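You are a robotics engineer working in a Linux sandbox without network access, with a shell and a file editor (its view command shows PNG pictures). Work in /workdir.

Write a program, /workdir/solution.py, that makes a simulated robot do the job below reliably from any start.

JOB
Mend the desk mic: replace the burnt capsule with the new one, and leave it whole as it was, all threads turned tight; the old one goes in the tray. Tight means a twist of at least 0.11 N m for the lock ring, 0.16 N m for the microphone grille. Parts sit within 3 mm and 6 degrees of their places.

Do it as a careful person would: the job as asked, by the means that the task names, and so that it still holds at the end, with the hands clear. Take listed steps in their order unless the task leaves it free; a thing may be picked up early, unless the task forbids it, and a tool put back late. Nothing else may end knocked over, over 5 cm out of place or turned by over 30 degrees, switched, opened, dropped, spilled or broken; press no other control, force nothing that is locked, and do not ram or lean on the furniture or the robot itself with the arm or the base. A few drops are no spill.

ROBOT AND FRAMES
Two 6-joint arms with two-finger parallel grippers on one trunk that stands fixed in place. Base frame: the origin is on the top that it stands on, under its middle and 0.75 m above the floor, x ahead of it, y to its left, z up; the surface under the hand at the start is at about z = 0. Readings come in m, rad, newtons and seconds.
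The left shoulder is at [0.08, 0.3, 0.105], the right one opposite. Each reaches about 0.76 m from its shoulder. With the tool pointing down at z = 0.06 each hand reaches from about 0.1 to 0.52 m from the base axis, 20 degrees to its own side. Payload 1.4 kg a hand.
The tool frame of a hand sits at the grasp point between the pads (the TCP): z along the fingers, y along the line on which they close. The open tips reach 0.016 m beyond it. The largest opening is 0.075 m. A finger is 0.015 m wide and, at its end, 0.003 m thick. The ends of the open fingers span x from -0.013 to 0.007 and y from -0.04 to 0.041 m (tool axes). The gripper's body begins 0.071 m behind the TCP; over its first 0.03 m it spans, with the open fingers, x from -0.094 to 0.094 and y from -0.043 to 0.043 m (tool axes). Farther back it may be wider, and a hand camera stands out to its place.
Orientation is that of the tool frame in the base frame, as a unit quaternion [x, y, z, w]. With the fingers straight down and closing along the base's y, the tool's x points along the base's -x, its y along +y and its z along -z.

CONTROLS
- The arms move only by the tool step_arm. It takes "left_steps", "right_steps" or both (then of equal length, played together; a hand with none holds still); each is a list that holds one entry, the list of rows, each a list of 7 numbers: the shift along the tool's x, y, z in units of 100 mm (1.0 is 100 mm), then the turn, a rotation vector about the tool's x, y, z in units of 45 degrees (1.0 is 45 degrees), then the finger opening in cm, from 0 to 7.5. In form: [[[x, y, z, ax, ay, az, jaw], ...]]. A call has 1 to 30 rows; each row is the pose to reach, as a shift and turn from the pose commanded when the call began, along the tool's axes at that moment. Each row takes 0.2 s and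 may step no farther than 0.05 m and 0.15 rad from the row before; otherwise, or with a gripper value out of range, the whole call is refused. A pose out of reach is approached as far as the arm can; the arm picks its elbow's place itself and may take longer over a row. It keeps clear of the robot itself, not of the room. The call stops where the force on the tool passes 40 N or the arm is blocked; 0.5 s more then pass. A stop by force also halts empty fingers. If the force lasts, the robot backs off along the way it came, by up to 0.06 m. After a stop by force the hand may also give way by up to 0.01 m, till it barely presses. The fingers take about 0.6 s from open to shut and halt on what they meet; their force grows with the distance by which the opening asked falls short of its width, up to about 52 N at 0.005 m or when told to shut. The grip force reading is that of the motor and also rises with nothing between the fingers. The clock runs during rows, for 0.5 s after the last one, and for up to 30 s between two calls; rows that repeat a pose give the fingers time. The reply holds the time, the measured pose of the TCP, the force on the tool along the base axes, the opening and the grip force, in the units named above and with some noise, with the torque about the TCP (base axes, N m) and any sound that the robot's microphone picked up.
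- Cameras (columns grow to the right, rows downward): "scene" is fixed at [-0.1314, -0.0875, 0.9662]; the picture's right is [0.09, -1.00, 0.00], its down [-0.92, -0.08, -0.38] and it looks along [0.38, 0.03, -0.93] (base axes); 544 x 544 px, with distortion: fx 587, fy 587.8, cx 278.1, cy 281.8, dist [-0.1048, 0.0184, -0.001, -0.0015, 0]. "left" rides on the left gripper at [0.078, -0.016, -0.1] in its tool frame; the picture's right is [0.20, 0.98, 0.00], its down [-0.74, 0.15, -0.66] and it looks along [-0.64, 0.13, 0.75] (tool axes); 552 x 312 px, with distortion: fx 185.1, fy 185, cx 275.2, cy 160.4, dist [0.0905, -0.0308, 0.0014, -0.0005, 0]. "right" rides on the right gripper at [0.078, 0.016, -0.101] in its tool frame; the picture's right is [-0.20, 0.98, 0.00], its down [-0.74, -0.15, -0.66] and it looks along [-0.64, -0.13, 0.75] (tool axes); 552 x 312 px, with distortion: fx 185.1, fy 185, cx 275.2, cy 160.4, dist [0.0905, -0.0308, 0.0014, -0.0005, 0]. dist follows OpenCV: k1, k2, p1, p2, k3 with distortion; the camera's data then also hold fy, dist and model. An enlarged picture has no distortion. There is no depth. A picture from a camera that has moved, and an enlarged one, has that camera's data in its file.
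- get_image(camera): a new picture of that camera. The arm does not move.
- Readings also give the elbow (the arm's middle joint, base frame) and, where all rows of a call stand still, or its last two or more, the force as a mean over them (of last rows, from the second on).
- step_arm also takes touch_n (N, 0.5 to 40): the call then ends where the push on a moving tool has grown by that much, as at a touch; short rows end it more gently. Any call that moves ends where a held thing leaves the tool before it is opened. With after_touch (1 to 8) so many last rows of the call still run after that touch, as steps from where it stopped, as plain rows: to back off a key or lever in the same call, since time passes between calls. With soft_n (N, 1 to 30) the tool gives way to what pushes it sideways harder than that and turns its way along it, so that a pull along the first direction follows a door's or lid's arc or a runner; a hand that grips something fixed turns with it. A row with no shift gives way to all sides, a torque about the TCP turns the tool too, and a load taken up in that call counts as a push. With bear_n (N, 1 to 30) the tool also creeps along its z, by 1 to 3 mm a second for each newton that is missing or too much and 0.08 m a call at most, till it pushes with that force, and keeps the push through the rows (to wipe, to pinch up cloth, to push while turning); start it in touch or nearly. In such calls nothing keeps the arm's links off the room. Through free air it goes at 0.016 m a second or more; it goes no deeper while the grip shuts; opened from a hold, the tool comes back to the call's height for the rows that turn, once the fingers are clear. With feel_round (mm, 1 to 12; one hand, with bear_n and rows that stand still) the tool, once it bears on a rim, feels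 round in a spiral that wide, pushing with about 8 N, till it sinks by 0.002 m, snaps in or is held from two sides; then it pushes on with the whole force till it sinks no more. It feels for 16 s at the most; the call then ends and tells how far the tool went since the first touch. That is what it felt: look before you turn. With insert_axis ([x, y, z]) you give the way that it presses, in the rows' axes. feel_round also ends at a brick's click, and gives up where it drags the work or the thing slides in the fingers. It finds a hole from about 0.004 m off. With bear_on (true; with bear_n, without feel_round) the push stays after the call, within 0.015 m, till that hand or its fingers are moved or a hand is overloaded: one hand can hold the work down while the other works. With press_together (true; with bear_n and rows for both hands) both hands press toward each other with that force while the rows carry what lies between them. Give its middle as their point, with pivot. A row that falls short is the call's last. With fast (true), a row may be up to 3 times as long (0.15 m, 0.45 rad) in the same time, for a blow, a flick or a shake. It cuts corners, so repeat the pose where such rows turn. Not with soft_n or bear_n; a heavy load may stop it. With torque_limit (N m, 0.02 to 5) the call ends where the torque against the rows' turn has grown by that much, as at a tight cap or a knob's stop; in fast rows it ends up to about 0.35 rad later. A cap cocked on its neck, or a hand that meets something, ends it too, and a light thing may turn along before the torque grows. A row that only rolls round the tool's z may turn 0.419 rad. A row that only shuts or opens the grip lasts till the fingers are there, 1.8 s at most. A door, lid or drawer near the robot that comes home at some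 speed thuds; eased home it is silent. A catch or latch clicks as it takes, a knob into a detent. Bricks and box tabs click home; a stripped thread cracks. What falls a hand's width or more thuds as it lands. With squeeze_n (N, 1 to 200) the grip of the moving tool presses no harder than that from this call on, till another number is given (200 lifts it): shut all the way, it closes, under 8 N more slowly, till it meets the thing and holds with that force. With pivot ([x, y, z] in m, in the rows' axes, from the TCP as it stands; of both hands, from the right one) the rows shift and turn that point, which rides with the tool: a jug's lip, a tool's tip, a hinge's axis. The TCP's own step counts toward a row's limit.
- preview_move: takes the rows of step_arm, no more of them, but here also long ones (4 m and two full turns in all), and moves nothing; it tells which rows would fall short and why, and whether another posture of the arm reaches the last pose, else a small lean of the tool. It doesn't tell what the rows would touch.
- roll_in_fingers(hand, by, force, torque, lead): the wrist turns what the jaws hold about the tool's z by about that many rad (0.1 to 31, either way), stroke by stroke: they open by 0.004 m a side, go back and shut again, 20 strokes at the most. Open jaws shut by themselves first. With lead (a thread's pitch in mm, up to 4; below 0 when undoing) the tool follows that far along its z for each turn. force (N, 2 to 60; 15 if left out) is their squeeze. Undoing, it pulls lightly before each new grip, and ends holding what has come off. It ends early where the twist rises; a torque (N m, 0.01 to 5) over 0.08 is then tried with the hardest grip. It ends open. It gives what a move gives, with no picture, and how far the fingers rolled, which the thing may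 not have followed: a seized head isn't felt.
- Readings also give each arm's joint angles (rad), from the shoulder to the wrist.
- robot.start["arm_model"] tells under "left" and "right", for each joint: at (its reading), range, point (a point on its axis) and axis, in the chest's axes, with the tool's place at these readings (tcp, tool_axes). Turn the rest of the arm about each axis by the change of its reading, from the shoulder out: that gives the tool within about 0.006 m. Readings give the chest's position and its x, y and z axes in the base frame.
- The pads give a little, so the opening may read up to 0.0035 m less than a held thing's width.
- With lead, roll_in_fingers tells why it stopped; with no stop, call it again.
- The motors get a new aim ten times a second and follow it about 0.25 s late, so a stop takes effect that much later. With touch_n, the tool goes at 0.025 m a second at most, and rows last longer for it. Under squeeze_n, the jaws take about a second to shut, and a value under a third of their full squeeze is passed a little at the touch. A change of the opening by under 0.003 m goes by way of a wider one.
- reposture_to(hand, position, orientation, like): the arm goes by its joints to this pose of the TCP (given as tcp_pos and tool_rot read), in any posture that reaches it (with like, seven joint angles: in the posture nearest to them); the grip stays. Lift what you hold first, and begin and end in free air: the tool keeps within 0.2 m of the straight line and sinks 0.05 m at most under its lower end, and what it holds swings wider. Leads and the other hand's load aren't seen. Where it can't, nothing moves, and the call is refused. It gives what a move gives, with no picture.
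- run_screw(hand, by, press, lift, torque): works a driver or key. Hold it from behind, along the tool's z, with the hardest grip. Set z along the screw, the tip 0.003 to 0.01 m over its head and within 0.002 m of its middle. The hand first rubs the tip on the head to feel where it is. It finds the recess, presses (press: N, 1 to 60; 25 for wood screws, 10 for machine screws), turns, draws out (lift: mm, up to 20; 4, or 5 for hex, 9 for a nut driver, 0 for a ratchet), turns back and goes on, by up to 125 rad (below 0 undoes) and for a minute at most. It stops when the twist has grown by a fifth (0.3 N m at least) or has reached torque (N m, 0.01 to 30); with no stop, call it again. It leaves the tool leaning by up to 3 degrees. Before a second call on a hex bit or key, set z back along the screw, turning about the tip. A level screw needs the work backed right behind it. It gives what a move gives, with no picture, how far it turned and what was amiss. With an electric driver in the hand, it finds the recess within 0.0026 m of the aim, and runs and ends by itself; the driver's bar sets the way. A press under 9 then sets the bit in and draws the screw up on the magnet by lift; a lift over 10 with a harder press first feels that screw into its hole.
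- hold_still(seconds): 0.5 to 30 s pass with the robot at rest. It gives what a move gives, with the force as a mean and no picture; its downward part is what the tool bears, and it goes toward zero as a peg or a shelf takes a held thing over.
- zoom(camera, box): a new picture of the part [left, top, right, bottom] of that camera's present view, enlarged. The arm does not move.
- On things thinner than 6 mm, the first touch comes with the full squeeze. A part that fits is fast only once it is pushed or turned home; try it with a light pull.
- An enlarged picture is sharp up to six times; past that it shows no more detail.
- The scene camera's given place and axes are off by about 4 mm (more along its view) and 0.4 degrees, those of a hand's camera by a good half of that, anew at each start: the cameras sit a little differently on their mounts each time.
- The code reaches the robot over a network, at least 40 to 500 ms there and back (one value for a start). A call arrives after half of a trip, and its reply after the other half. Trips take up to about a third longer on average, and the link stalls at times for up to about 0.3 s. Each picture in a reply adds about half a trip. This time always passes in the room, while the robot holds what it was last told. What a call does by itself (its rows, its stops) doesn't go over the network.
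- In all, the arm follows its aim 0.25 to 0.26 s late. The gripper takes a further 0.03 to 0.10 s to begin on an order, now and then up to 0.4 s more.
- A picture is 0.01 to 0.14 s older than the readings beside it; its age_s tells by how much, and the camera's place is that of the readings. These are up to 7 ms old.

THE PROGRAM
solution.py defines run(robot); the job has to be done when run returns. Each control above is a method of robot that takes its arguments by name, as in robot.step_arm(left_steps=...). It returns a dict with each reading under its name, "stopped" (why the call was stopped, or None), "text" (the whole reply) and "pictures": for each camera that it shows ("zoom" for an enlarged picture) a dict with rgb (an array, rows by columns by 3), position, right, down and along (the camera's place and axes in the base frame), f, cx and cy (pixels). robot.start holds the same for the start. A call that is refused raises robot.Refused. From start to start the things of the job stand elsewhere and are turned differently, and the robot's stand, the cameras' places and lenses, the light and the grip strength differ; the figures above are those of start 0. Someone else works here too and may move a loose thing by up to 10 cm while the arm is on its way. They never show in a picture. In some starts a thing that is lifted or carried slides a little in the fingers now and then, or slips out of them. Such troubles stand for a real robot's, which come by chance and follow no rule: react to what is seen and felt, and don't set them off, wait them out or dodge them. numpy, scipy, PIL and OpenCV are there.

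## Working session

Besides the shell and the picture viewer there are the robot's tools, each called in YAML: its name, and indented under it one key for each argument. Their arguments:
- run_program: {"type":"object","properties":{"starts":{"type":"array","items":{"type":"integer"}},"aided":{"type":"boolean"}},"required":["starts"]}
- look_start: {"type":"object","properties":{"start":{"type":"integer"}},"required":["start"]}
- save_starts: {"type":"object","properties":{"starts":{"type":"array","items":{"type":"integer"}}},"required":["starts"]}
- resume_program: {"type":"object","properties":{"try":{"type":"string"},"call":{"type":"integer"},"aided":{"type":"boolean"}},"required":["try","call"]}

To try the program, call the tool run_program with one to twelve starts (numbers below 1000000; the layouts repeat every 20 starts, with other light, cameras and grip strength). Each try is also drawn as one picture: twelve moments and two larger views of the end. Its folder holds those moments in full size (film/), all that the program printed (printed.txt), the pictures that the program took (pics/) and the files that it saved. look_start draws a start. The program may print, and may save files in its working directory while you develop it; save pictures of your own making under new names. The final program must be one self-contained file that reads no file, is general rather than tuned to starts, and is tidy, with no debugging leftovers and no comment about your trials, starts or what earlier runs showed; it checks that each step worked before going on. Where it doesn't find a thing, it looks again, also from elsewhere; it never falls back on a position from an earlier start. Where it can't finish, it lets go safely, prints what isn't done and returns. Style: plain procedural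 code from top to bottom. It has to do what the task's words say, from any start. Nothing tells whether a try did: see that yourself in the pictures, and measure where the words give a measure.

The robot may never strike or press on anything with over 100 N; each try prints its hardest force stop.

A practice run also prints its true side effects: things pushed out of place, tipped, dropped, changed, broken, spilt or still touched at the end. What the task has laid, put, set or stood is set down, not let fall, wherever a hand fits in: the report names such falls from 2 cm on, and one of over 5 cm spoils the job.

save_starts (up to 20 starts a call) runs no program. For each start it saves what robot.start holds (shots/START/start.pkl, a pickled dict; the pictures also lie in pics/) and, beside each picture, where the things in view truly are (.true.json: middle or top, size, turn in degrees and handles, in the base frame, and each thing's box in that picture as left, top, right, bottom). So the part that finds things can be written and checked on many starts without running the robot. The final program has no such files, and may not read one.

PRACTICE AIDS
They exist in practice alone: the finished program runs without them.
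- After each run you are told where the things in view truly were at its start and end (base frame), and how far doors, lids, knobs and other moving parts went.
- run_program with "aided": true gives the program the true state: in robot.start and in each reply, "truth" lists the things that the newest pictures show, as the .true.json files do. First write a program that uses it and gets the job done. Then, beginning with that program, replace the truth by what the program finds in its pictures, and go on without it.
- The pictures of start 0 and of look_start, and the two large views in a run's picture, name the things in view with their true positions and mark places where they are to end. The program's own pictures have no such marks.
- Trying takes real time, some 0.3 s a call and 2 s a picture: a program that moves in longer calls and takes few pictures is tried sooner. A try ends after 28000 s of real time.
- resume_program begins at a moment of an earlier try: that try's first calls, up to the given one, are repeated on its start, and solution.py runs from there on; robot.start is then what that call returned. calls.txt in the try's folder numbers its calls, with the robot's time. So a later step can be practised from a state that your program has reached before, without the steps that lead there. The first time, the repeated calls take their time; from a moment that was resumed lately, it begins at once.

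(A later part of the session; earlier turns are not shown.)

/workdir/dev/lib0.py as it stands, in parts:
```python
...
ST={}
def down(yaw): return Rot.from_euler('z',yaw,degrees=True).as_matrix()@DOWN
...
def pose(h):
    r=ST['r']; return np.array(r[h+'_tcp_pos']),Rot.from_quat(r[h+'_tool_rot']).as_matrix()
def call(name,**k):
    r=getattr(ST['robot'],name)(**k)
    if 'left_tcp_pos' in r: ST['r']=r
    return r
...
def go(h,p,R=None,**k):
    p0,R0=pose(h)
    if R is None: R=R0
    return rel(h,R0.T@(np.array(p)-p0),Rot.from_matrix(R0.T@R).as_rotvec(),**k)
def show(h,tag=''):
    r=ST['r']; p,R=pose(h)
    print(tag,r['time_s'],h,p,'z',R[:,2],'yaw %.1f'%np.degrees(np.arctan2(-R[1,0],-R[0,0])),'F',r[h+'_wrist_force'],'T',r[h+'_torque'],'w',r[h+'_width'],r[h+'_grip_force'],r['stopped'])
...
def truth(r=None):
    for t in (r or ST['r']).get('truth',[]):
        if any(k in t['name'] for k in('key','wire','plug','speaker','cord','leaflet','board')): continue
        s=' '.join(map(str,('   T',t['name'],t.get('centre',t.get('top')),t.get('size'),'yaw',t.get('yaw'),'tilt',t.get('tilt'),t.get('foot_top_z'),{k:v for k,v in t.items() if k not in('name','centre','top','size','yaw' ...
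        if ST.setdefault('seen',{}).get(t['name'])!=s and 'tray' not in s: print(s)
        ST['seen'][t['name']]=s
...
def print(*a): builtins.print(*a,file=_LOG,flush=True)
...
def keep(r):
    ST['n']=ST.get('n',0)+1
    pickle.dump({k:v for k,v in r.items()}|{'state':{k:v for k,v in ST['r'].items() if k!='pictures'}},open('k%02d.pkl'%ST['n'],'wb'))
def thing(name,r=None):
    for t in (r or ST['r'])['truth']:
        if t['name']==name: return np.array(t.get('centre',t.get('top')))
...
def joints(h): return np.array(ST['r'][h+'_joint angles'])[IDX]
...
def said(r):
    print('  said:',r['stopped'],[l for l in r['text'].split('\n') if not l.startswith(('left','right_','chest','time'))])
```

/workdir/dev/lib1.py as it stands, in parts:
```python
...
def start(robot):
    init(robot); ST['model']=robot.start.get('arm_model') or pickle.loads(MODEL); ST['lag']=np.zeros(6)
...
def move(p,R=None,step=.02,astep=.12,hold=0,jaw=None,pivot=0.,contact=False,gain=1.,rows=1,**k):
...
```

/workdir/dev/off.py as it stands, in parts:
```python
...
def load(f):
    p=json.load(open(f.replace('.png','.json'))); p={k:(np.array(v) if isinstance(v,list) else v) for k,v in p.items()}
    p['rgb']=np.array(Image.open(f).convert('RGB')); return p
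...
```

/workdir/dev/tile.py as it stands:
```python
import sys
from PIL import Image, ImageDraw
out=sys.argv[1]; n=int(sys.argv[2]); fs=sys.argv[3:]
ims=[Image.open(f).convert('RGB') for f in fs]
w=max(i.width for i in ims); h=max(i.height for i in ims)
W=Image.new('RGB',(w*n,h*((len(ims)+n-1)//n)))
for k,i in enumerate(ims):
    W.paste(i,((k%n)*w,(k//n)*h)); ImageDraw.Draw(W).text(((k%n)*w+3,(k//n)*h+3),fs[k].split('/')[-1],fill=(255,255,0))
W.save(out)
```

View /workdir/dev/t.png

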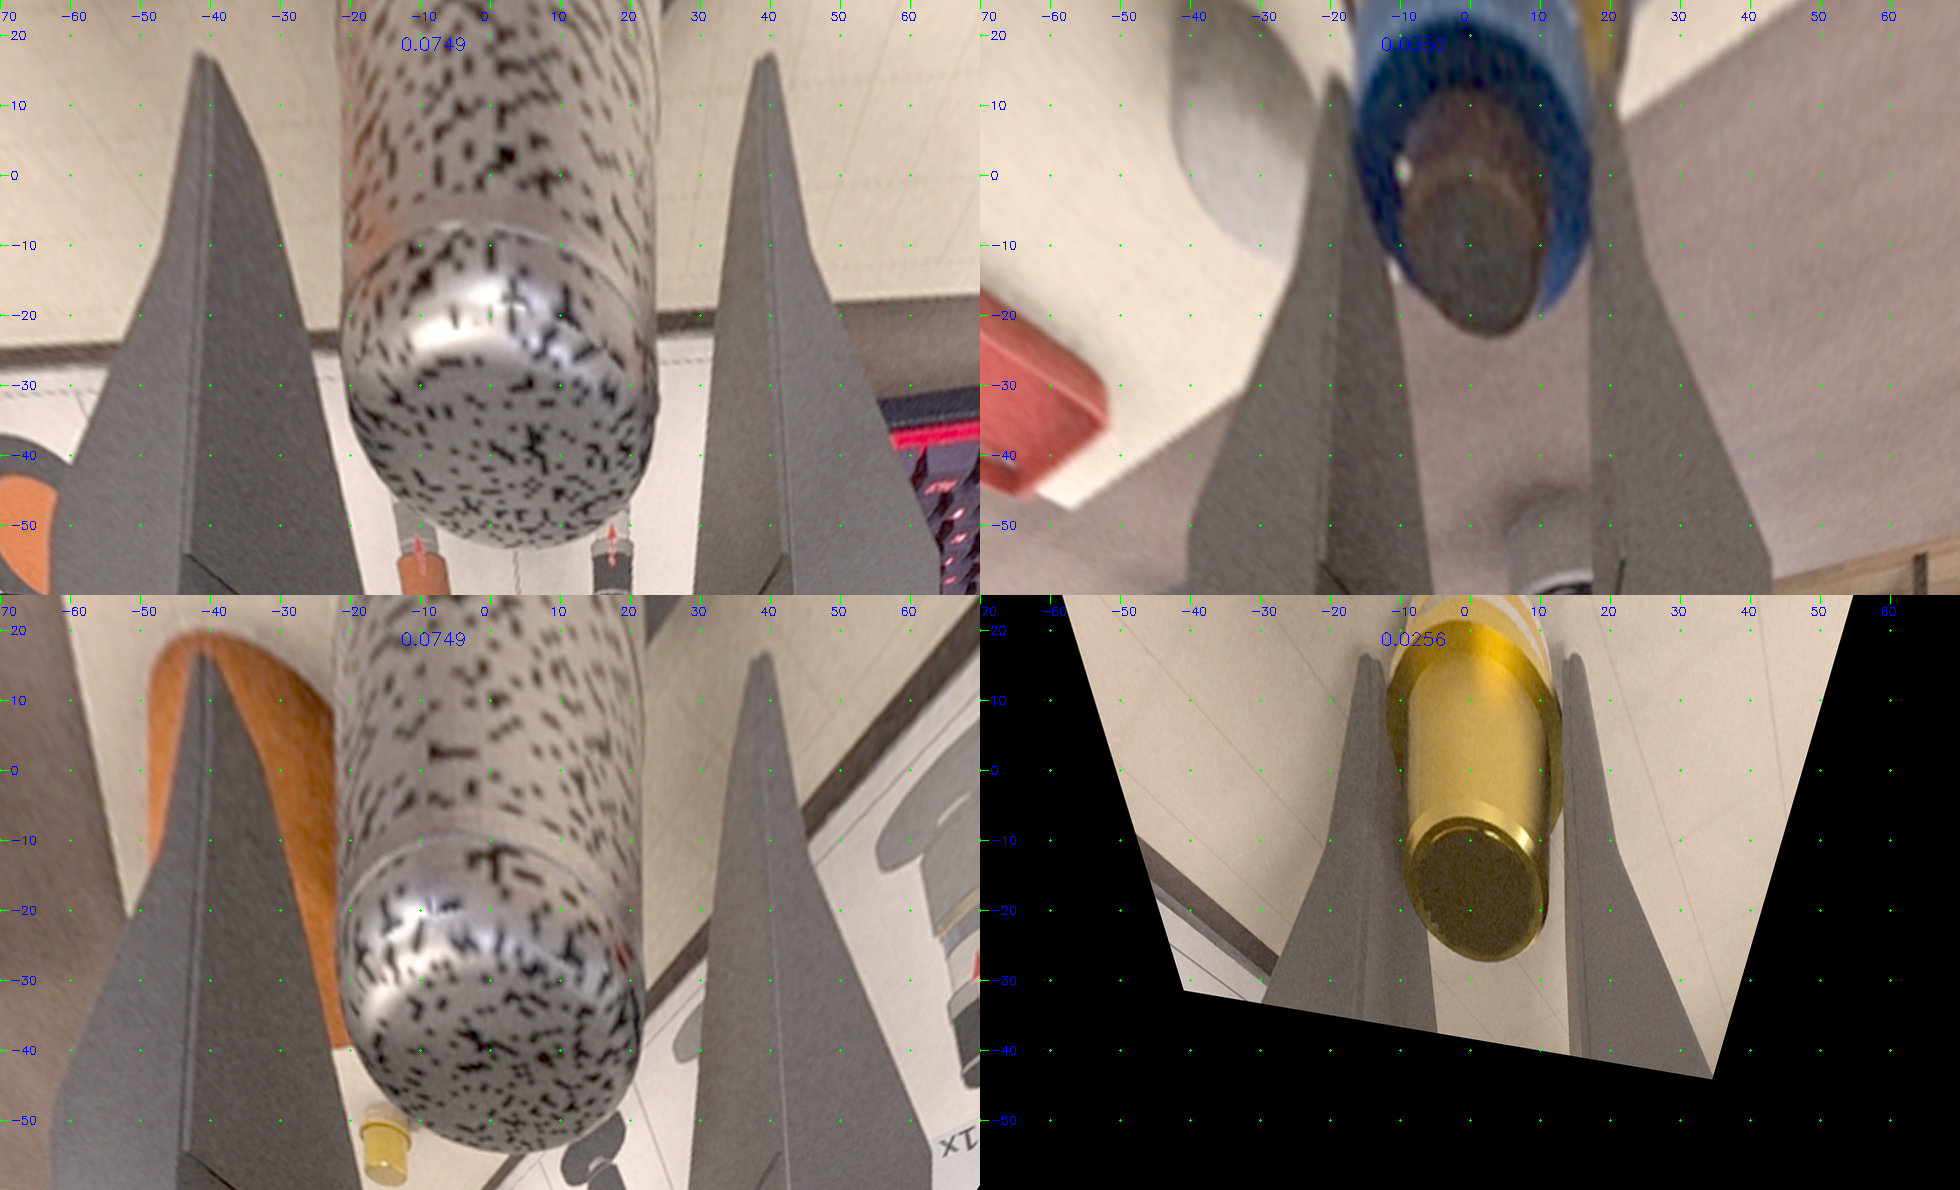

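```bash
cd /workdir; python3 dev/tile.py dev/t.png 3 shots/0/pics/000_scene.png shots/10/pics/000_scene.png shots/18/pics/000_scene.png shots/0/pics/000_left.png shots/10/pics/000_left.png shots/18/pics/000_left.png; python3 - <<'EOF'
import json,glob,pickle,numpy as np
seen={}
for s in range(20):
    for f in glob.glob(f'/workdir/shots/{s}/pics/*.true.json'):
        d=json.load(open(f)); d=d if isinstance(d,list) else d.get('things',d)
        my=None
        for t in d:
            if 'key' in t['name']: continue
            seen.setdefault(t['name'],{})[s]=(t.get('centre',t.get('top')),t.get('size'))
for k,v in seen.items(): print(k,len(v),list(v.items())[:2])
for s in range(20):
    st=pickle.load(open(f'/workdir/shots/{s}/start.pkl','rb')); print(s,st['left_tcp_pos'],st['right_tcp_pos'],seen['foam windscreen'][s][0],seen['capsule'].get(s,[0])[0])
EOF
```

```text
capsule 20 [(0, ([0.267, -0.239, 0.023], [0.027, 0.027, 0.034])), (1, ([0.184, -0.205, 0.023], [0.027, 0.027, 0.034]))]
foam windscreen 20 [(0, ([0.231, -0.085, 0.123], [0.058, 0.058, 0.053])), (1, ([0.231, -0.085, 0.123], [0.058, 0.058, 0.053]))]
scrap tray 19 [(0, ([0.231, 0.177, 0.01], [0.094, 0.074])), (1, ([0.231, 0.177, 0.01], [0.094, 0.074]))]
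small speaker 20 [(0, ([0.383, 0.312, 0.008], [0.044, 0.031, 0.016])), (1, ([0.383, 0.312, 0.008], [0.044, 0.031, 0.016]))]
red wire 20 [(0, ([0.363, 0.312, 0.012], None)), (1, ([0.363, 0.312, 0.012], None))]
microphone grille 11 [(1, ([0.231, -0.085, 0.111], [0.045, 0.045, 0.062])), (2, ([0.231, -0.135, 0.111], [0.045, 0.045, 0.062]))]
wooden plug 6 [(2, ([0.415, 0.275, 0.003], [0.008, 0.008, 0.005])), (8, ([0.415, 0.225, 0.003], [0.008, 0.008, 0.005]))]
speaker lead 6 [(2, ([0.425, 0.285, 0.002], None)), (8, ([0.425, 0.235, 0.002], None))]
desk mic leaflet 6 [(2, ([0.433, -0.247, 0.115], [0.355, 0.173, 0.231])), (8, ([0.433, -0.297, 0.115], [0.355, 0.173, 0.231]))]
barrel plug 4 [(8, ([0.447, 0.322, 0.005], [0.034, 0.009, 0.009])), (9, ([0.447, 0.322, 0.005], [0.034, 0.009, 0.009]))]
adapter cord 4 [(8, ([0.475, 0.253, 0.01], None)), (9, ([0.475, 0.253, 0.01], None))]
desk mic 4 [(8, ([0.231, -0.185, 0.051], [0.092, 0.092, 0.09])), (9, ([0.231, -0.185, 0.051], [0.092, 0.092, 0.09]))]
jack plug 2 [(9, ([0.39, 0.403, 0.005], [0.036, 0.009, 0.009])), (11, ([0.39, 0.403, 0.005], [0.036, 0.009, 0.009]))]
cream project board 1 [(17, ([0.251, -0.185, 0.003], [0.66, 0.17, 0.006]))]
0 [0.3987, 0.2943, 0.1197] [0.3091, -0.295, 0.1234] [0.231, -0.085, 0.123] [0.267, -0.239, 0.023]
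1 [0.399, 0.2941, 0.1207] [0.3077, -0.2952, 0.1254] [0.231, -0.085, 0.123] [0.184, -0.205, 0.023]
2 [0.3975, 0.2943, 0.1279] [0.3063, -0.2954, 0.1262] [0.231, -0.135, 0.123] [0.303, -0.329, 0.023]
3 [0.3985, 0.2944, 0.1127] [0.3081, -0.2956, 0.1256] [0.231, -0.085, 0.123] [0.227, -0.236, 0.023]
4 [0.3983, 0.2942, 0.1088] [0.3013, -0.2965, 0.1274] [0.231, -0.085, 0.123] [0.237, -0.306, 0.023]
5 [0.3967, 0.2946, 0.1202] [0.3082, -0.296, 0.1253] [0.231, -0.085, 0.123] [0.283, -0.18, 0.023]
6 [0.3978, 0.2941, 0.1272] [0.3052, -0.2961, 0.1271] [0.231, -0.085, 0.123] [0.317, -0.251, 0.023]
7 [0.3989, 0.295, 0.1209] [0.3071, -0.2953, 0.1257] [0.231, -0.085, 0.123] [0.194, -0.191, 0.023]
8 [0.3984, 0.2946, 0.1256] [0.3013, -0.2963, 0.1287] [0.231, -0.185, 0.123] [0.192, -0.413, 0.023]
9 [0.3971, 0.2948, 0.1211] [0.3063, -0.2955, 0.1261] [0.231, -0.185, 0.123] [0.22, -0.362, 0.023]
10 [0.3969, 0.295, 0.1212] [0.3067, -0.2963, 0.1258] [0.231, -0.085, 0.123] [0.264, -0.3, 0.023]
11 [0.3951, 0.2952, 0.1228] [0.3058, -0.2951, 0.1276] [0.231, -0.185, 0.123] [0.189, -0.385, 0.023]
12 [0.3962, 0.2953, 0.12] [0.3072, -0.2949, 0.1255] [0.231, -0.085, 0.123] [0.245, -0.273, 0.023]
13 [0.3976, 0.2949, 0.1209] [0.3071, -0.2949, 0.1254] [0.231, -0.085, 0.123] [0.241, -0.183, 0.023]
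14 [0.3991, 0.2948, 0.1209] [0.3074, -0.2951, 0.1258] [0.231, -0.085, 0.123] [0.237, -0.195, 0.023]
15 [0.3994, 0.295, 0.1117] [0.3067, -0.2954, 0.1255] [0.231, -0.085, 0.123] [0.221, -0.2, 0.023]
16 [0.3995, 0.2946, 0.1206] [0.3078, -0.2958, 0.1258] [0.231, -0.085, 0.123] [0.26, -0.262, 0.023]
17 [0.3964, 0.2945, 0.1235] [0.2953, -0.2434, 0.1284] [0.231, -0.185, 0.123] [0.261, -0.335, 0.023]
18 [0.3997, 0.2943, 0.1116] [0.3064, -0.2954, 0.1254] [0.231, -0.085, 0.123] [0.278, -0.308, 0.023]
19 [0.3982, 0.2943, 0.1258] [0.3064, -0.2947, 0.1253] [0.231, -0.135, 0.123] [0.203, -0.218, 0.023]
```

View /workdir/dev/t.png

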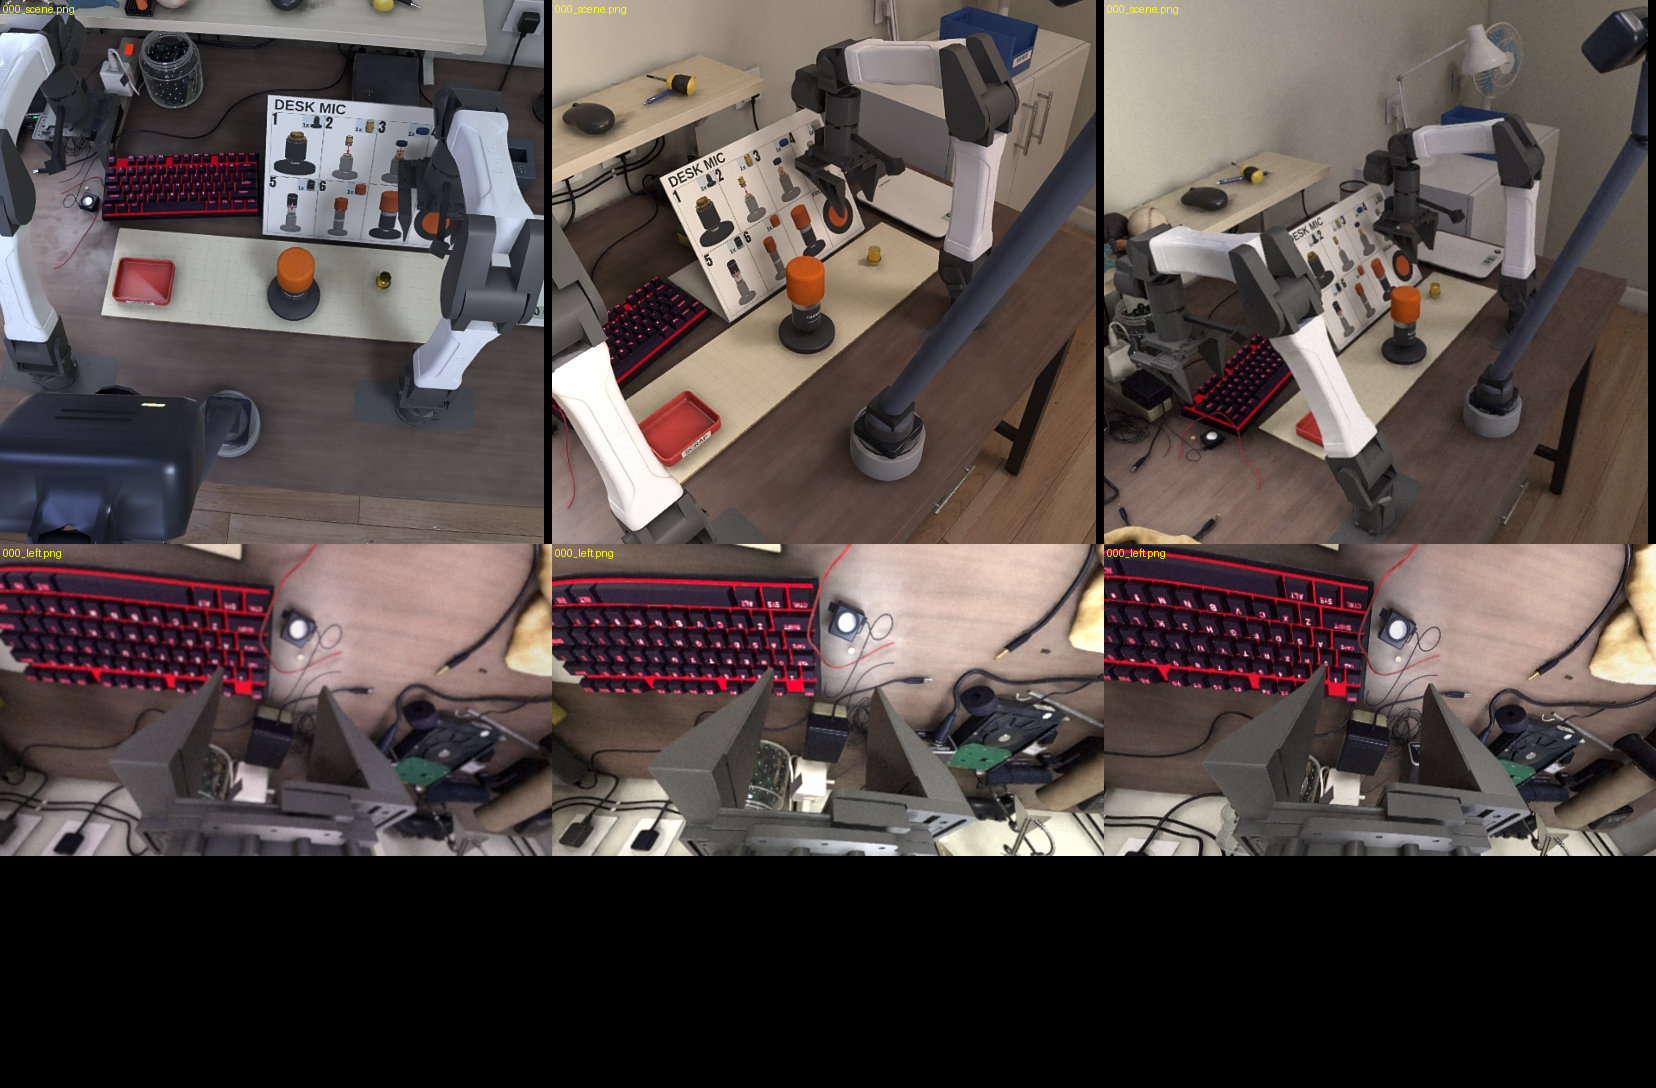

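```bash
cd /workdir; cat > dev/e12.py <<'EOF'
def run(robot):
    start(robot); truth()
    keep(call('zoom',camera='right',box=[170,120,400,251.4]))
    p,R=pose('left'); az=np.radians(55)
    go('left',p+[-.04,0,.035]); go('left',[.06+.27*np.cos(az),.3+.27*np.sin(az),.16],down(55),step=.03); show('left')
    m=thing('foam windscreen',robot.start); c=thing('capsule',robot.start); t=m*[1,1,0]+[0,.262,.01]
    az=lambda p:np.degrees(np.arctan2(p[1]+.3,p[0]-.06))
    move(pose(H)[0]*[1,1,0]+[0,0,.195],down(0))
    move([*m[:2],.195],down(az(m))); show(H,'mic'); r=call('get_image',camera='right'); keep(r); truth(r)
    keep(call('zoom',camera='right',box=[170,120,400,251.4]))
    move([*c[:2],.195],down(az(c))); show(H,'cap'); r=call('get_image',camera='right'); keep(r); truth(r)
    move([*m[:2],.195],down(az(m)))
    move([t[0]-.01,t[1]-.03,.17],down(60)); show(H,'tray'); said(ST['r']); r=call('get_image',camera='right'); keep(r); truth(r)
    move([t[0]-.005,t[1]-.015,.06],down(60)); show(H,'tray'); said(ST['r']); print(joints(H)); r=call('get_image',camera='right'); keep(r); truth(r)
    r=call('get_image',camera='scene'); keep(r); truth(r)
EOF
cat dev/lib0.py dev/fit0.py dev/lib1.py dev/e12.py > solution.py
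```

```text
(no output)
```

run_program:
  starts: [0,1,2,4,5,6,7,8,9,11,18,19]
  aided: true

```text
start 0: the program crashed; ended at 15 s after 11 calls; force stops 0; side effects: none; picture: runs/015_start0/film.png
truly, at the start (base frame, m): capsule middle [0.267, -0.239, 0.023], turned 43.0 degrees; foam windscreen middle [0.231, -0.085, 0.123], turned -90.0 degrees; scrap tray top [0.231, 0.177, 0.01], turned -90.0 degrees; caps lock key middle [0.403, 0.265, 0.026], slid to -0.0 (shut 0.0, open 0.004); tab key middle [0.421, 0.27, 0.027], slid to -0.0 (shut 0.0, open 0.004); left shift key middle [0.385, 0.258, 0.026], slid to -0.0 (shut 0.0, open 0.004); tilde key middle [0.44, 0.277, 0.028], slid to -0.0 (shut 0.0, open 0.004); left control key middle [0.365, 0.265, 0.025], slid to -0.0 (shut 0.0, open 0.004); q key middle [0.424, 0.246, 0.027], slid to -0.0 (shut 0.0, open 0.004); one key middle [0.442, 0.258, 0.028], slid to -0.0 (shut 0.0, open 0.004); a key middle [0.406, 0.239, 0.026], slid to -0.0 (shut 0.0, open 0.004); escape key middle [0.463, 0.28, 0.029], slid to -0.0 (shut 0.0, open 0.004); system key middle [0.367, 0.241, 0.025], slid to -0.0 (shut 0.0, open 0.004); small speaker middle [0.383, 0.312, 0.008], turned -104.0 degrees; red wire middle [0.363, 0.312, 0.012]; z key middle [0.388, 0.227, 0.025], slid to -0.0 (shut 0.0, open 0.004)
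truly, at the end (base frame, m): capsule middle [0.267, -0.239, 0.023], turned 43.0 degrees; foam windscreen middle [0.231, -0.085, 0.123], turned -90.0 degrees; scrap tray top [0.231, 0.177, 0.01], turned -90.0 degrees; desk mic middle [0.231, -0.085, 0.051], turned -90.0 degrees; plush toy middle [0.281, 0.578, 0.021]; jack plug middle [0.26, 0.442, 0.005], turned -91.0 degrees; patch cable middle [0.307, 0.503, 0.003]; cream project board middle [0.251, -0.085, 0.003], turned -90.0 degrees; mute box middle [0.251, 0.674, 0.014], turned -74.0 degrees; jack plug middle [0.39, 0.503, 0.005], turned -25.0 degrees; wire connector middle [0.391, 0.548, 0.002], turned -95.0 degrees; desk mic leaflet middle [0.433, -0.197, 0.115], turned -90.0 degrees; microphone cable middle [0.391, 0.598, 0.005]; right control key middle [0.396, 0.006, 0.025], slid to -0.0 (shut 0.0, open 0.004); mute box lead middle [0.343, 0.717, 0.066]; menu key middle [0.394, 0.029, 0.025], slid to -0.0 (shut 0.0, open 0.004)
truly, parts that move: caps lock key slides from 0 (shut) to 4 (open) mm: -0 at the start, -0 to -0 on the way, -0 at the end; tab key slides from 0 (shut) to 4 (open) mm: -0 at the start, -0 to -0 on the way, -0 at the end; left shift key slides from 0 (shut) to 4 (open) mm: -0 at the start, -0 to -0 on the way, -0 at the end; tilde key slides from 0 (shut) to 4 (open) mm: -0 at the start, -0 to -0 on the way, -0 at the end; left control key slides from 0 (shut) to 4 (open) mm: -0 at the start, -0 to -0 on the way, -0 at the end; q key slides from 0 (shut) to 4 (open) mm: -0 at the start, -0 to -0 on the way, -0 at the end; one key slides from 0 (shut) to 4 (open) mm: -0 at the start, -0 to -0 on the way, -0 at the end; a key slides from 0 (shut) to 4 (open) mm: -0 at the start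, -0 to -0 on the way, -0 at the end
Traceback (most recent call last):
  File "solution.py", line 331, in run
    move([t[0]-.01,t[1]-.03,.17],down(60)); show(H,'tray'); said(ST['r']); r=call('get_image',camera='right'); keep(r); truth(r)
    ~~~~^^^^^^^^^^^^^^^^^^^^^^^^^^^^^^^^^^
  File "solution.py", line 248, in move
    r=jrows(H,c0,qs+[qs[-1]]*hold,**k)
  File "solution.py", line 109, in jrows
    r=call('step_arm',**{h+'_steps':[rows]},**k); q0=q
  File "solution.py", line 14, in call
    r=getattr(ST['robot'],name)(**k)
Refused: row 8 steps farther than a row can; nothing moved

start 1: the program crashed; ended at 13 s after 11 calls; force stops 0; side effects: none; picture: runs/015_start1/film.png
truly, at the start (base frame, m): capsule middle [0.184, -0.205, 0.023], turned 120.0 degrees; foam windscreen middle [0.231, -0.085, 0.123], turned -90.0 degrees; microphone grille middle [0.231, -0.085, 0.111], turned -90.0 degrees; scrap tray top [0.231, 0.177, 0.01], turned -90.0 degrees; caps lock key middle [0.403, 0.265, 0.026], slid to -0.0 (shut 0.0, open 0.004); tab key middle [0.421, 0.27, 0.027], slid to -0.0 (shut 0.0, open 0.004); left shift key middle [0.385, 0.258, 0.026], slid to -0.0 (shut 0.0, open 0.004); tilde key middle [0.44, 0.277, 0.028], slid to -0.0 (shut 0.0, open 0.004); left control key middle [0.365, 0.265, 0.025], slid to -0.0 (shut 0.0, open 0.004); q key middle [0.424, 0.246, 0.027], slid to -0.0 (shut 0.0, open 0.004); one key middle [0.442, 0.258, 0.028], slid to -0.0 (shut 0.0, open 0.004); a key middle [0.406, 0.239, 0.026], slid to -0.0 (shut 0.0, open 0.004); escape key middle [0.463, 0.28, 0.029], slid to -0.0 (shut 0.0, open 0.004); system key middle [0.367, 0.241, 0.025], slid to -0.0 (shut 0.0, open 0.004); small speaker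 middle [0.383, 0.312, 0.008], turned -104.0 degrees; red wire middle [0.363, 0.312, 0.012]
truly, at the end (base frame, m): capsule middle [0.184, -0.205, 0.023], turned 120.0 degrees; foam windscreen middle [0.231, -0.085, 0.123], turned -90.0 degrees; microphone grille middle [0.231, -0.085, 0.111], turned -90.0 degrees; scrap tray top [0.231, 0.177, 0.01], turned -90.0 degrees; desk mic middle [0.231, -0.085, 0.051], turned -90.0 degrees; plush toy middle [0.281, 0.578, 0.021]; jack plug middle [0.26, 0.442, 0.005], turned -91.0 degrees; patch cable middle [0.307, 0.503, 0.003]; cream project board middle [0.251, -0.085, 0.003], turned -90.0 degrees; mute box middle [0.251, 0.674, 0.014], turned -74.0 degrees; jack plug middle [0.39, 0.503, 0.005], turned -25.0 degrees; wire connector middle [0.391, 0.548, 0.002], turned -95.0 degrees; desk mic leaflet middle [0.433, -0.197, 0.115], turned -90.0 degrees; microphone cable middle [0.391, 0.598, 0.005]; right control key middle [0.396, 0.006, 0.025], slid to -0.0 (shut 0.0, open 0.004); mute box lead middle [0.343, 0.717, 0.066]
truly, parts that move: caps lock key slides from 0 (shut) to 4 (open) mm: -0 at the start, -0 to -0 on the way, -0 at the end; tab key slides from 0 (shut) to 4 (open) mm: -0 at the start, -0 to -0 on the way, -0 at the end; left shift key slides from 0 (shut) to 4 (open) mm: -0 at the start, -0 to -0 on the way, -0 at the end; tilde key slides from 0 (shut) to 4 (open) mm: -0 at the start, -0 to -0 on the way, -0 at the end; left control key slides from 0 (shut) to 4 (open) mm: -0 at the start, -0 to -0 on the way, -0 at the end; q key slides from 0 (shut) to 4 (open) mm: -0 at the start, -0 to -0 on the way, -0 at the end; one key slides from 0 (shut) to 4 (open) mm: -0 at the start, -0 to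 -0 on the way, -0 at the end; a key slides from 0 (shut) to 4 (open) mm: -0 at the start, -0 to -0 on the way, -0 at the end
Traceback (most recent call last):
  File "solution.py", line 331, in run
    move([t[0]-.01,t[1]-.03,.17],down(60)); show(H,'tray'); said(ST['r']); r=call('get_image',camera='right'); keep(r); truth(r)
    ~~~~^^^^^^^^^^^^^^^^^^^^^^^^^^^^^^^^^^
  File "solution.py", line 248, in move
    r=jrows(H,c0,qs+[qs[-1]]*hold,**k)
  File "solution.py", line 109, in jrows
    r=call('step_arm',**{h+'_steps':[rows]},**k); q0=q
  File "solution.py", line 14, in call
    r=getattr(ST['robot'],name)(**k)
Refused: row 8 steps farther than a row can; nothing moved

start 2: the program ran to its end; ended at 21 s after 15 calls; force stops 0; side effects: none; picture: runs/015_start2/film.png
truly, at the start (base frame, m): capsule middle [0.303, -0.329, 0.023], turned 112.0 degrees; foam windscreen middle [0.231, -0.135, 0.123], turned -90.0 degrees; microphone grille middle [0.231, -0.135, 0.111], turned -90.0 degrees; scrap tray top [0.231, 0.127, 0.01], turned -90.0 degrees; red wire middle [0.363, 0.262, 0.012]; small speaker middle [0.383, 0.262, 0.008], turned -104.0 degrees; tab key middle [0.421, 0.22, 0.027], slid to -0.0 (shut 0.0, open 0.004); wooden plug middle [0.415, 0.275, 0.003], turned -90.0 degrees; tilde key middle [0.44, 0.227, 0.028], slid to -0.0 (shut 0.0, open 0.004); caps lock key middle [0.403, 0.215, 0.026], slid to -0.0 (shut 0.0, open 0.004); speaker lead middle [0.425, 0.285, 0.002]; left control key middle [0.365, 0.215, 0.025], slid to -0.0 (shut 0.0, open 0.004); left shift key middle [0.385, 0.208, 0.026], slid to -0.0 (shut 0.0, open 0.004); escape key middle [0.463, 0.23, 0.029], slid to -0.0 (shut 0.0, open 0.004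); desk mic leaflet middle [0.433, -0.247, 0.115], turned -90.0 degrees; one key middle [0.442, 0.208, 0.028], slid to -0.0 (shut 0.0, open 0.004)
truly, at the end (base frame, m): foam windscreen middle [0.231, -0.135, 0.123], turned -90.0 degrees; microphone grille middle [0.231, -0.135, 0.111], turned -90.0 degrees; scrap tray top [0.231, 0.127, 0.01], turned -90.0 degrees; tray middle [0.231, 0.127, 0.016], turned -90.0 degrees; left alt key middle [0.37, 0.168, 0.025], slid to -0.0 (shut 0.0, open 0.004); space key middle [0.379, 0.097, 0.025], slid to -0.0 (shut 0.0, open 0.004); plush toy middle [0.281, 0.528, 0.021]; system key middle [0.367, 0.191, 0.025], slid to -0.0 (shut 0.0, open 0.004); mute button middle [0.246, 0.615, 0.031], slid to -0.0 (shut 0.0, open 0.003); c key middle [0.393, 0.14, 0.025], slid to -0.0 (shut 0.0, open 0.004); v key middle [0.395, 0.121, 0.025], slid to -0.0 (shut 0.0, open 0.004); x key middle [0.391, 0.158, 0.025], slid to -0.0 (shut 0.0, open 0.004); left control key middle [0.365, 0.215, 0.025], slid to -0.0 (shut 0.0, open 0.004); b key middle [0.398, 0.102, 0.025], slid to -0.0 (shut 0.0, open 0.004); z key middle [0.388, 0.177, 0.025], slid to -0.0 (shut 0.0, open 0.004); n key middle [0.4, 0.083, 0.025], slid to -0.0 (shut 0.0, open 0.004)
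truly, parts that move: tab key slides from 0 (shut) to 4 (open) mm: -0 at the start, -0 to -0 on the way, -0 at the end; tilde key slides from 0 (shut) to 4 (open) mm: -0 at the start, -0 to -0 on the way, -0 at the end; caps lock key slides from 0 (shut) to 4 (open) mm: -0 at the start, -0 to -0 on the way, -0 at the end; left control key slides from 0 (shut) to 4 (open) mm: -0 at the start, -0 to -0 on the way, -0 at the end; left shift key slides from 0 (shut) to 4 (open) mm: -0 at the start, -0 to -0 on the way, -0 at the end; escape key slides from 0 (shut) to 4 (open) mm: -0 at the start, -0 to -0 on the way, -0 at the end; one key slides from 0 (shut) to 4 (open) mm: -0 at the start, -0 to -0 on the way, -0 at the end; system key slides from 0 (shut) to 4 (open) mm: -0 at the start, -0 to -0 on the way, -0 at the end

start 4: the program crashed; ended at 16 s after 11 calls; force stops 0; side effects: none; picture: runs/015_start4/film.png
truly, at the start (base frame, m): capsule middle [0.237, -0.306, 0.023], turned 14.0 degrees; foam windscreen middle [0.231, -0.085, 0.123], turned -90.0 degrees; scrap tray top [0.231, 0.177, 0.01], turned -90.0 degrees; caps lock key middle [0.403, 0.265, 0.026], slid to -0.0 (shut 0.0, open 0.004); tab key middle [0.421, 0.27, 0.027], slid to -0.0 (shut 0.0, open 0.004); left shift key middle [0.385, 0.258, 0.026], slid to -0.0 (shut 0.0, open 0.004); tilde key middle [0.44, 0.277, 0.028], slid to -0.0 (shut 0.0, open 0.004); left control key middle [0.365, 0.265, 0.025], slid to -0.0 (shut 0.0, open 0.004); q key middle [0.424, 0.246, 0.027], slid to -0.0 (shut 0.0, open 0.004); one key middle [0.442, 0.258, 0.028], slid to -0.0 (shut 0.0, open 0.004); a key middle [0.406, 0.239, 0.026], slid to -0.0 (shut 0.0, open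 0.004); small speaker middle [0.383, 0.312, 0.008], turned -104.0 degrees; red wire middle [0.363, 0.312, 0.012]; escape key middle [0.463, 0.28, 0.029], slid to -0.0 (shut 0.0, open 0.004); system key middle [0.367, 0.241, 0.025], slid to -0.0 (shut 0.0, open 0.004); z key middle [0.388, 0.227, 0.025], slid to -0.0 (shut 0.0, open 0.004)
truly, at the end (base frame, m): capsule middle [0.237, -0.306, 0.023], turned 14.0 degrees; foam windscreen middle [0.231, -0.085, 0.123], turned -90.0 degrees; scrap tray top [0.231, 0.177, 0.01], turned -90.0 degrees; desk mic middle [0.231, -0.085, 0.051], turned -90.0 degrees; plush toy middle [0.281, 0.578, 0.021]; jack plug middle [0.26, 0.442, 0.005], turned -91.0 degrees; patch cable middle [0.307, 0.503, 0.003]; cream project board middle [0.251, -0.085, 0.003], turned -90.0 degrees; mute box middle [0.251, 0.674, 0.014], turned -74.0 degrees; jack plug middle [0.39, 0.503, 0.005], turned -25.0 degrees; wire connector middle [0.391, 0.548, 0.002], turned -95.0 degrees; microphone cable middle [0.391, 0.598, 0.005]; mute box lead middle [0.343, 0.717, 0.066]; right control key middle [0.396, 0.006, 0.025], slid to -0.0 (shut 0.0, open 0.004); menu key middle [0.394, 0.029, 0.025], slid to -0.0 (shut 0.0, open 0.004); desk mic leaflet middle [0.433, -0.197, 0.115], turned -90.0 degrees
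truly, parts that move: caps lock key slides from 0 (shut) to 4 (open) mm: -0 at the start, -0 to -0 on the way, -0 at the end; tab key slides from 0 (shut) to 4 (open) mm: -0 at the start, -0 to -0 on the way, -0 at the end; left shift key slides from 0 (shut) to 4 (open) mm: -0 at the start, -0 to -0 on the way, -0 at the end; tilde key slides from 0 (shut) to 4 (open) mm: -0 at the start, -0 to -0 on the way, -0 at the end; left control key slides from 0 (shut) to 4 (open) mm: -0 at the start, -0 to -0 on the way, -0 at the end; q key slides from 0 (shut) to 4 (open) mm: -0 at the start, -0 to -0 on the way, -0 at the end; one key slides from 0 (shut) to 4 (open) mm: -0 at the start, -0 to -0 on the way, -0 at the end; a key slides from 0 (shut) to 4 (open) mm: -0 at the start, -0 to -0 on the way, -0 at the end
Traceback (most recent call last):
  File "solution.py", line 331, in run
    move([t[0]-.01,t[1]-.03,.17],down(60)); show(H,'tray'); said(ST['r']); r=call('get_image',camera='right'); keep(r); truth(r)
    ~~~~^^^^^^^^^^^^^^^^^^^^^^^^^^^^^^^^^^
  File "solution.py", line 248, in move
    r=jrows(H,c0,qs+[qs[-1]]*hold,**k)
  File "solution.py", line 109, in jrows
    r=call('step_arm',**{h+'_steps':[rows]},**k); q0=q
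  File "solution.py", line 14, in call
    r=getattr(ST['robot'],name)(**k)
Refused: row 8 steps farther than a row can; nothing moved

start 5: the program crashed; ended at 16 s after 11 calls; force stops 0; side effects: none; picture: runs/015_start5/film.png
truly, at the start (base frame, m): capsule middle [0.283, -0.18, 0.023], turned -137.0 degrees; foam windscreen middle [0.231, -0.085, 0.123], turned -90.0 degrees; microphone grille middle [0.231, -0.085, 0.111], turned -90.0 degrees; scrap tray top [0.231, 0.177, 0.01], turned -90.0 degrees; caps lock key middle [0.403, 0.265, 0.026], slid to -0.0 (shut 0.0, open 0.004); tab key middle [0.421, 0.27, 0.027], slid to -0.0 (shut 0.0, open 0.004); left shift key middle [0.385, 0.258, 0.026], slid to -0.0 (shut 0.0, open 0.004); tilde key middle [0.44, 0.277, 0.028], slid to -0.0 (shut 0.0, open 0.004); left control key middle [0.365, 0.265, 0.025], slid to -0.0 (shut 0.0, open 0.004); q key middle [0.424, 0.246, 0.027], slid to -0.0 (shut 0.0, open 0.004); one key middle [0.442, 0.258, 0.028], slid to -0.0 (shut 0.0, open 0.004); a key middle [0.406, 0.239, 0.026], slid to -0.0 (shut 0.0, open 0.004); system key middle [0.367, 0.241, 0.025], slid to -0.0 (shut 0.0, open 0.004); escape key middle [0.463, 0.28, 0.029], slid to -0.0 (shut 0.0, open 0.004); red wire middle [0.363, 0.312, 0.012]; small speaker middle [0.383, 0.312, 0.008], turned -104.0 degrees
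truly, at the end (base frame, m): capsule middle [0.283, -0.18, 0.023], turned -137.0 degrees; foam windscreen middle [0.231, -0.085, 0.123], turned -90.0 degrees; microphone grille middle [0.231, -0.085, 0.111], turned -90.0 degrees; scrap tray top [0.231, 0.177, 0.01], turned -90.0 degrees; desk mic middle [0.231, -0.085, 0.051], turned -90.0 degrees; plush toy middle [0.281, 0.578, 0.021]; jack plug middle [0.26, 0.442, 0.005], turned -91.0 degrees; patch cable middle [0.307, 0.503, 0.003]; cream project board middle [0.251, -0.085, 0.003], turned -90.0 degrees; mute button middle [0.246, 0.665, 0.031], slid to -0.0 (shut 0.0, open 0.003); mute box middle [0.251, 0.674, 0.014], turned -74.0 degrees; jack plug middle [0.39, 0.503, 0.005], turned -25.0 degrees; wire connector middle [0.391, 0.548, 0.002], turned -95.0 degrees; desk mic leaflet middle [0.433, -0.197, 0.115], turned -90.0 degrees; microphone cable middle [0.391, 0.598, 0.005]; mute box lead middle [0.343, 0.717, 0.066]
truly, parts that move: caps lock key slides from 0 (shut) to 4 (open) mm: -0 at the start, -0 to -0 on the way, -0 at the end; tab key slides from 0 (shut) to 4 (open) mm: -0 at the start, -0 to -0 on the way, -0 at the end; left shift key slides from 0 (shut) to 4 (open) mm: -0 at the start, -0 to -0 on the way, -0 at the end; tilde key slides from 0 (shut) to 4 (open) mm: -0 at the start, -0 to -0 on the way, -0 at the end; left control key slides from 0 (shut) to 4 (open) mm: -0 at the start, -0 to -0 on the way, -0 at the end; q key slides from 0 (shut) to 4 (open) mm: -0 at the start, -0 to -0 on the way, -0 at the end; one key slides from 0 (shut) to 4 (open) mm: -0 at the start, -0 to -0 on the way, -0 at the end; a key slides from 0 (shut) to 4 (open) mm: -0 at the start, -0 to -0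 on the way, -0 at the end
Traceback (most recent call last):
  File "solution.py", line 331, in run
    move([t[0]-.01,t[1]-.03,.17],down(60)); show(H,'tray'); said(ST['r']); r=call('get_image',camera='right'); keep(r); truth(r)
    ~~~~^^^^^^^^^^^^^^^^^^^^^^^^^^^^^^^^^^
  File "solution.py", line 248, in move
    r=jrows(H,c0,qs+[qs[-1]]*hold,**k)
  File "solution.py", line 109, in jrows
    r=call('step_arm',**{h+'_steps':[rows]},**k); q0=q
  File "solution.py", line 14, in call
    r=getattr(ST['robot'],name)(**k)
Refused: row 8 steps farther than a row can; nothing moved

start 6: the program crashed; ended at 20 s after 11 calls; force stops 0; side effects: none; picture: runs/015_start6/film.png
truly, at the start (base frame, m): capsule middle [0.317, -0.251, 0.023], turned 105.0 degrees; foam windscreen middle [0.231, -0.085, 0.123], turned -90.0 degrees; scrap tray top [0.231, 0.177, 0.01], turned -90.0 degrees; caps lock key middle [0.403, 0.265, 0.026], slid to -0.0 (shut 0.0, open 0.004); tab key middle [0.421, 0.27, 0.027], slid to -0.0 (shut 0.0, open 0.004); left shift key middle [0.385, 0.258, 0.026], slid to -0.0 (shut 0.0, open 0.004); tilde key middle [0.44, 0.277, 0.028], slid to -0.0 (shut 0.0, open 0.004); left control key middle [0.365, 0.265, 0.025], slid to -0.0 (shut 0.0, open 0.004); q key middle [0.424, 0.246, 0.027], slid to -0.0 (shut 0.0, open 0.004); one key middle [0.442, 0.258, 0.028], slid to -0.0 (shut 0.0, open 0.004); a key middle [0.406, 0.239, 0.026], slid to -0.0 (shut 0.0, open 0.004); system key middle [0.367, 0.241, 0.025], slid to -0.0 (shut 0.0, open 0.004); escape key middle [0.463, 0.28, 0.029], slid to -0.0 (shut 0.0, open 0.004); red wire middle [0.363, 0.312, 0.012]; small speaker middle [0.383, 0.312, 0.008], turned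 -104.0 degrees; z key middle [0.388, 0.227, 0.025], slid to -0.0 (shut 0.0, open 0.004)
truly, at the end (base frame, m): capsule middle [0.317, -0.251, 0.023], turned 105.0 degrees; foam windscreen middle [0.231, -0.085, 0.123], turned -90.0 degrees; scrap tray top [0.231, 0.177, 0.01], turned -90.0 degrees; desk mic middle [0.231, -0.085, 0.051], turned -90.0 degrees; plush toy middle [0.281, 0.578, 0.021]; jack plug middle [0.26, 0.442, 0.005], turned -91.0 degrees; patch cable middle [0.307, 0.503, 0.003]; cream project board middle [0.251, -0.085, 0.003], turned -90.0 degrees; jack plug middle [0.39, 0.503, 0.005], turned -25.0 degrees; wire connector middle [0.391, 0.548, 0.002], turned -95.0 degrees; microphone cable middle [0.391, 0.598, 0.005]; right control key middle [0.396, 0.006, 0.025], slid to -0.0 (shut 0.0, open 0.004); menu key middle [0.394, 0.029, 0.025], slid to -0.0 (shut 0.0, open 0.004); desk mic leaflet middle [0.433, -0.197, 0.115], turned -90.0 degrees; function key middle [0.391, 0.053, 0.025], slid to -0.0 (shut 0.0, open 0.004); right shift key middle [0.414, 0.022, 0.026], slid to -0.0 (shut 0.0, open 0.004)
truly, parts that move: caps lock key slides from 0 (shut) to 4 (open) mm: -0 at the start, -0 to -0 on the way, -0 at the end; tab key slides from 0 (shut) to 4 (open) mm: -0 at the start, -0 to -0 on the way, -0 at the end; left shift key slides from 0 (shut) to 4 (open) mm: -0 at the start, -0 to -0 on the way, -0 at the end; tilde key slides from 0 (shut) to 4 (open) mm: -0 at the start, -0 to -0 on the way, -0 at the end; left control key slides from 0 (shut) to 4 (open) mm: -0 at the start, -0 to -0 on the way, -0 at the end; q key slides from 0 (shut) to 4 (open) mm: -0 at the start, -0 to -0 on the way, -0 at the end; one key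 slides from 0 (shut) to 4 (open) mm: -0 at the start, -0 to -0 on the way, -0 at the end; a key slides from 0 (shut) to 4 (open) mm: -0 at the start, -0 to -0 on the way, -0 at the end
Traceback (most recent call last):
  File "solution.py", line 331, in run
    move([t[0]-.01,t[1]-.03,.17],down(60)); show(H,'tray'); said(ST['r']); r=call('get_image',camera='right'); keep(r); truth(r)
    ~~~~^^^^^^^^^^^^^^^^^^^^^^^^^^^^^^^^^^
  File "solution.py", line 248, in move
    r=jrows(H,c0,qs+[qs[-1]]*hold,**k)
  File "solution.py", line 109, in jrows
    r=call('step_arm',**{h+'_steps':[rows]},**k); q0=q
  File "solution.py", line 14, in call
    r=getattr(ST['robot'],name)(**k)
Refused: row 8 steps farther than a row can; nothing moved

start 7: the program crashed; ended at 13 s after 11 calls; force stops 0; side effects: none; picture: runs/015_start7/film.png
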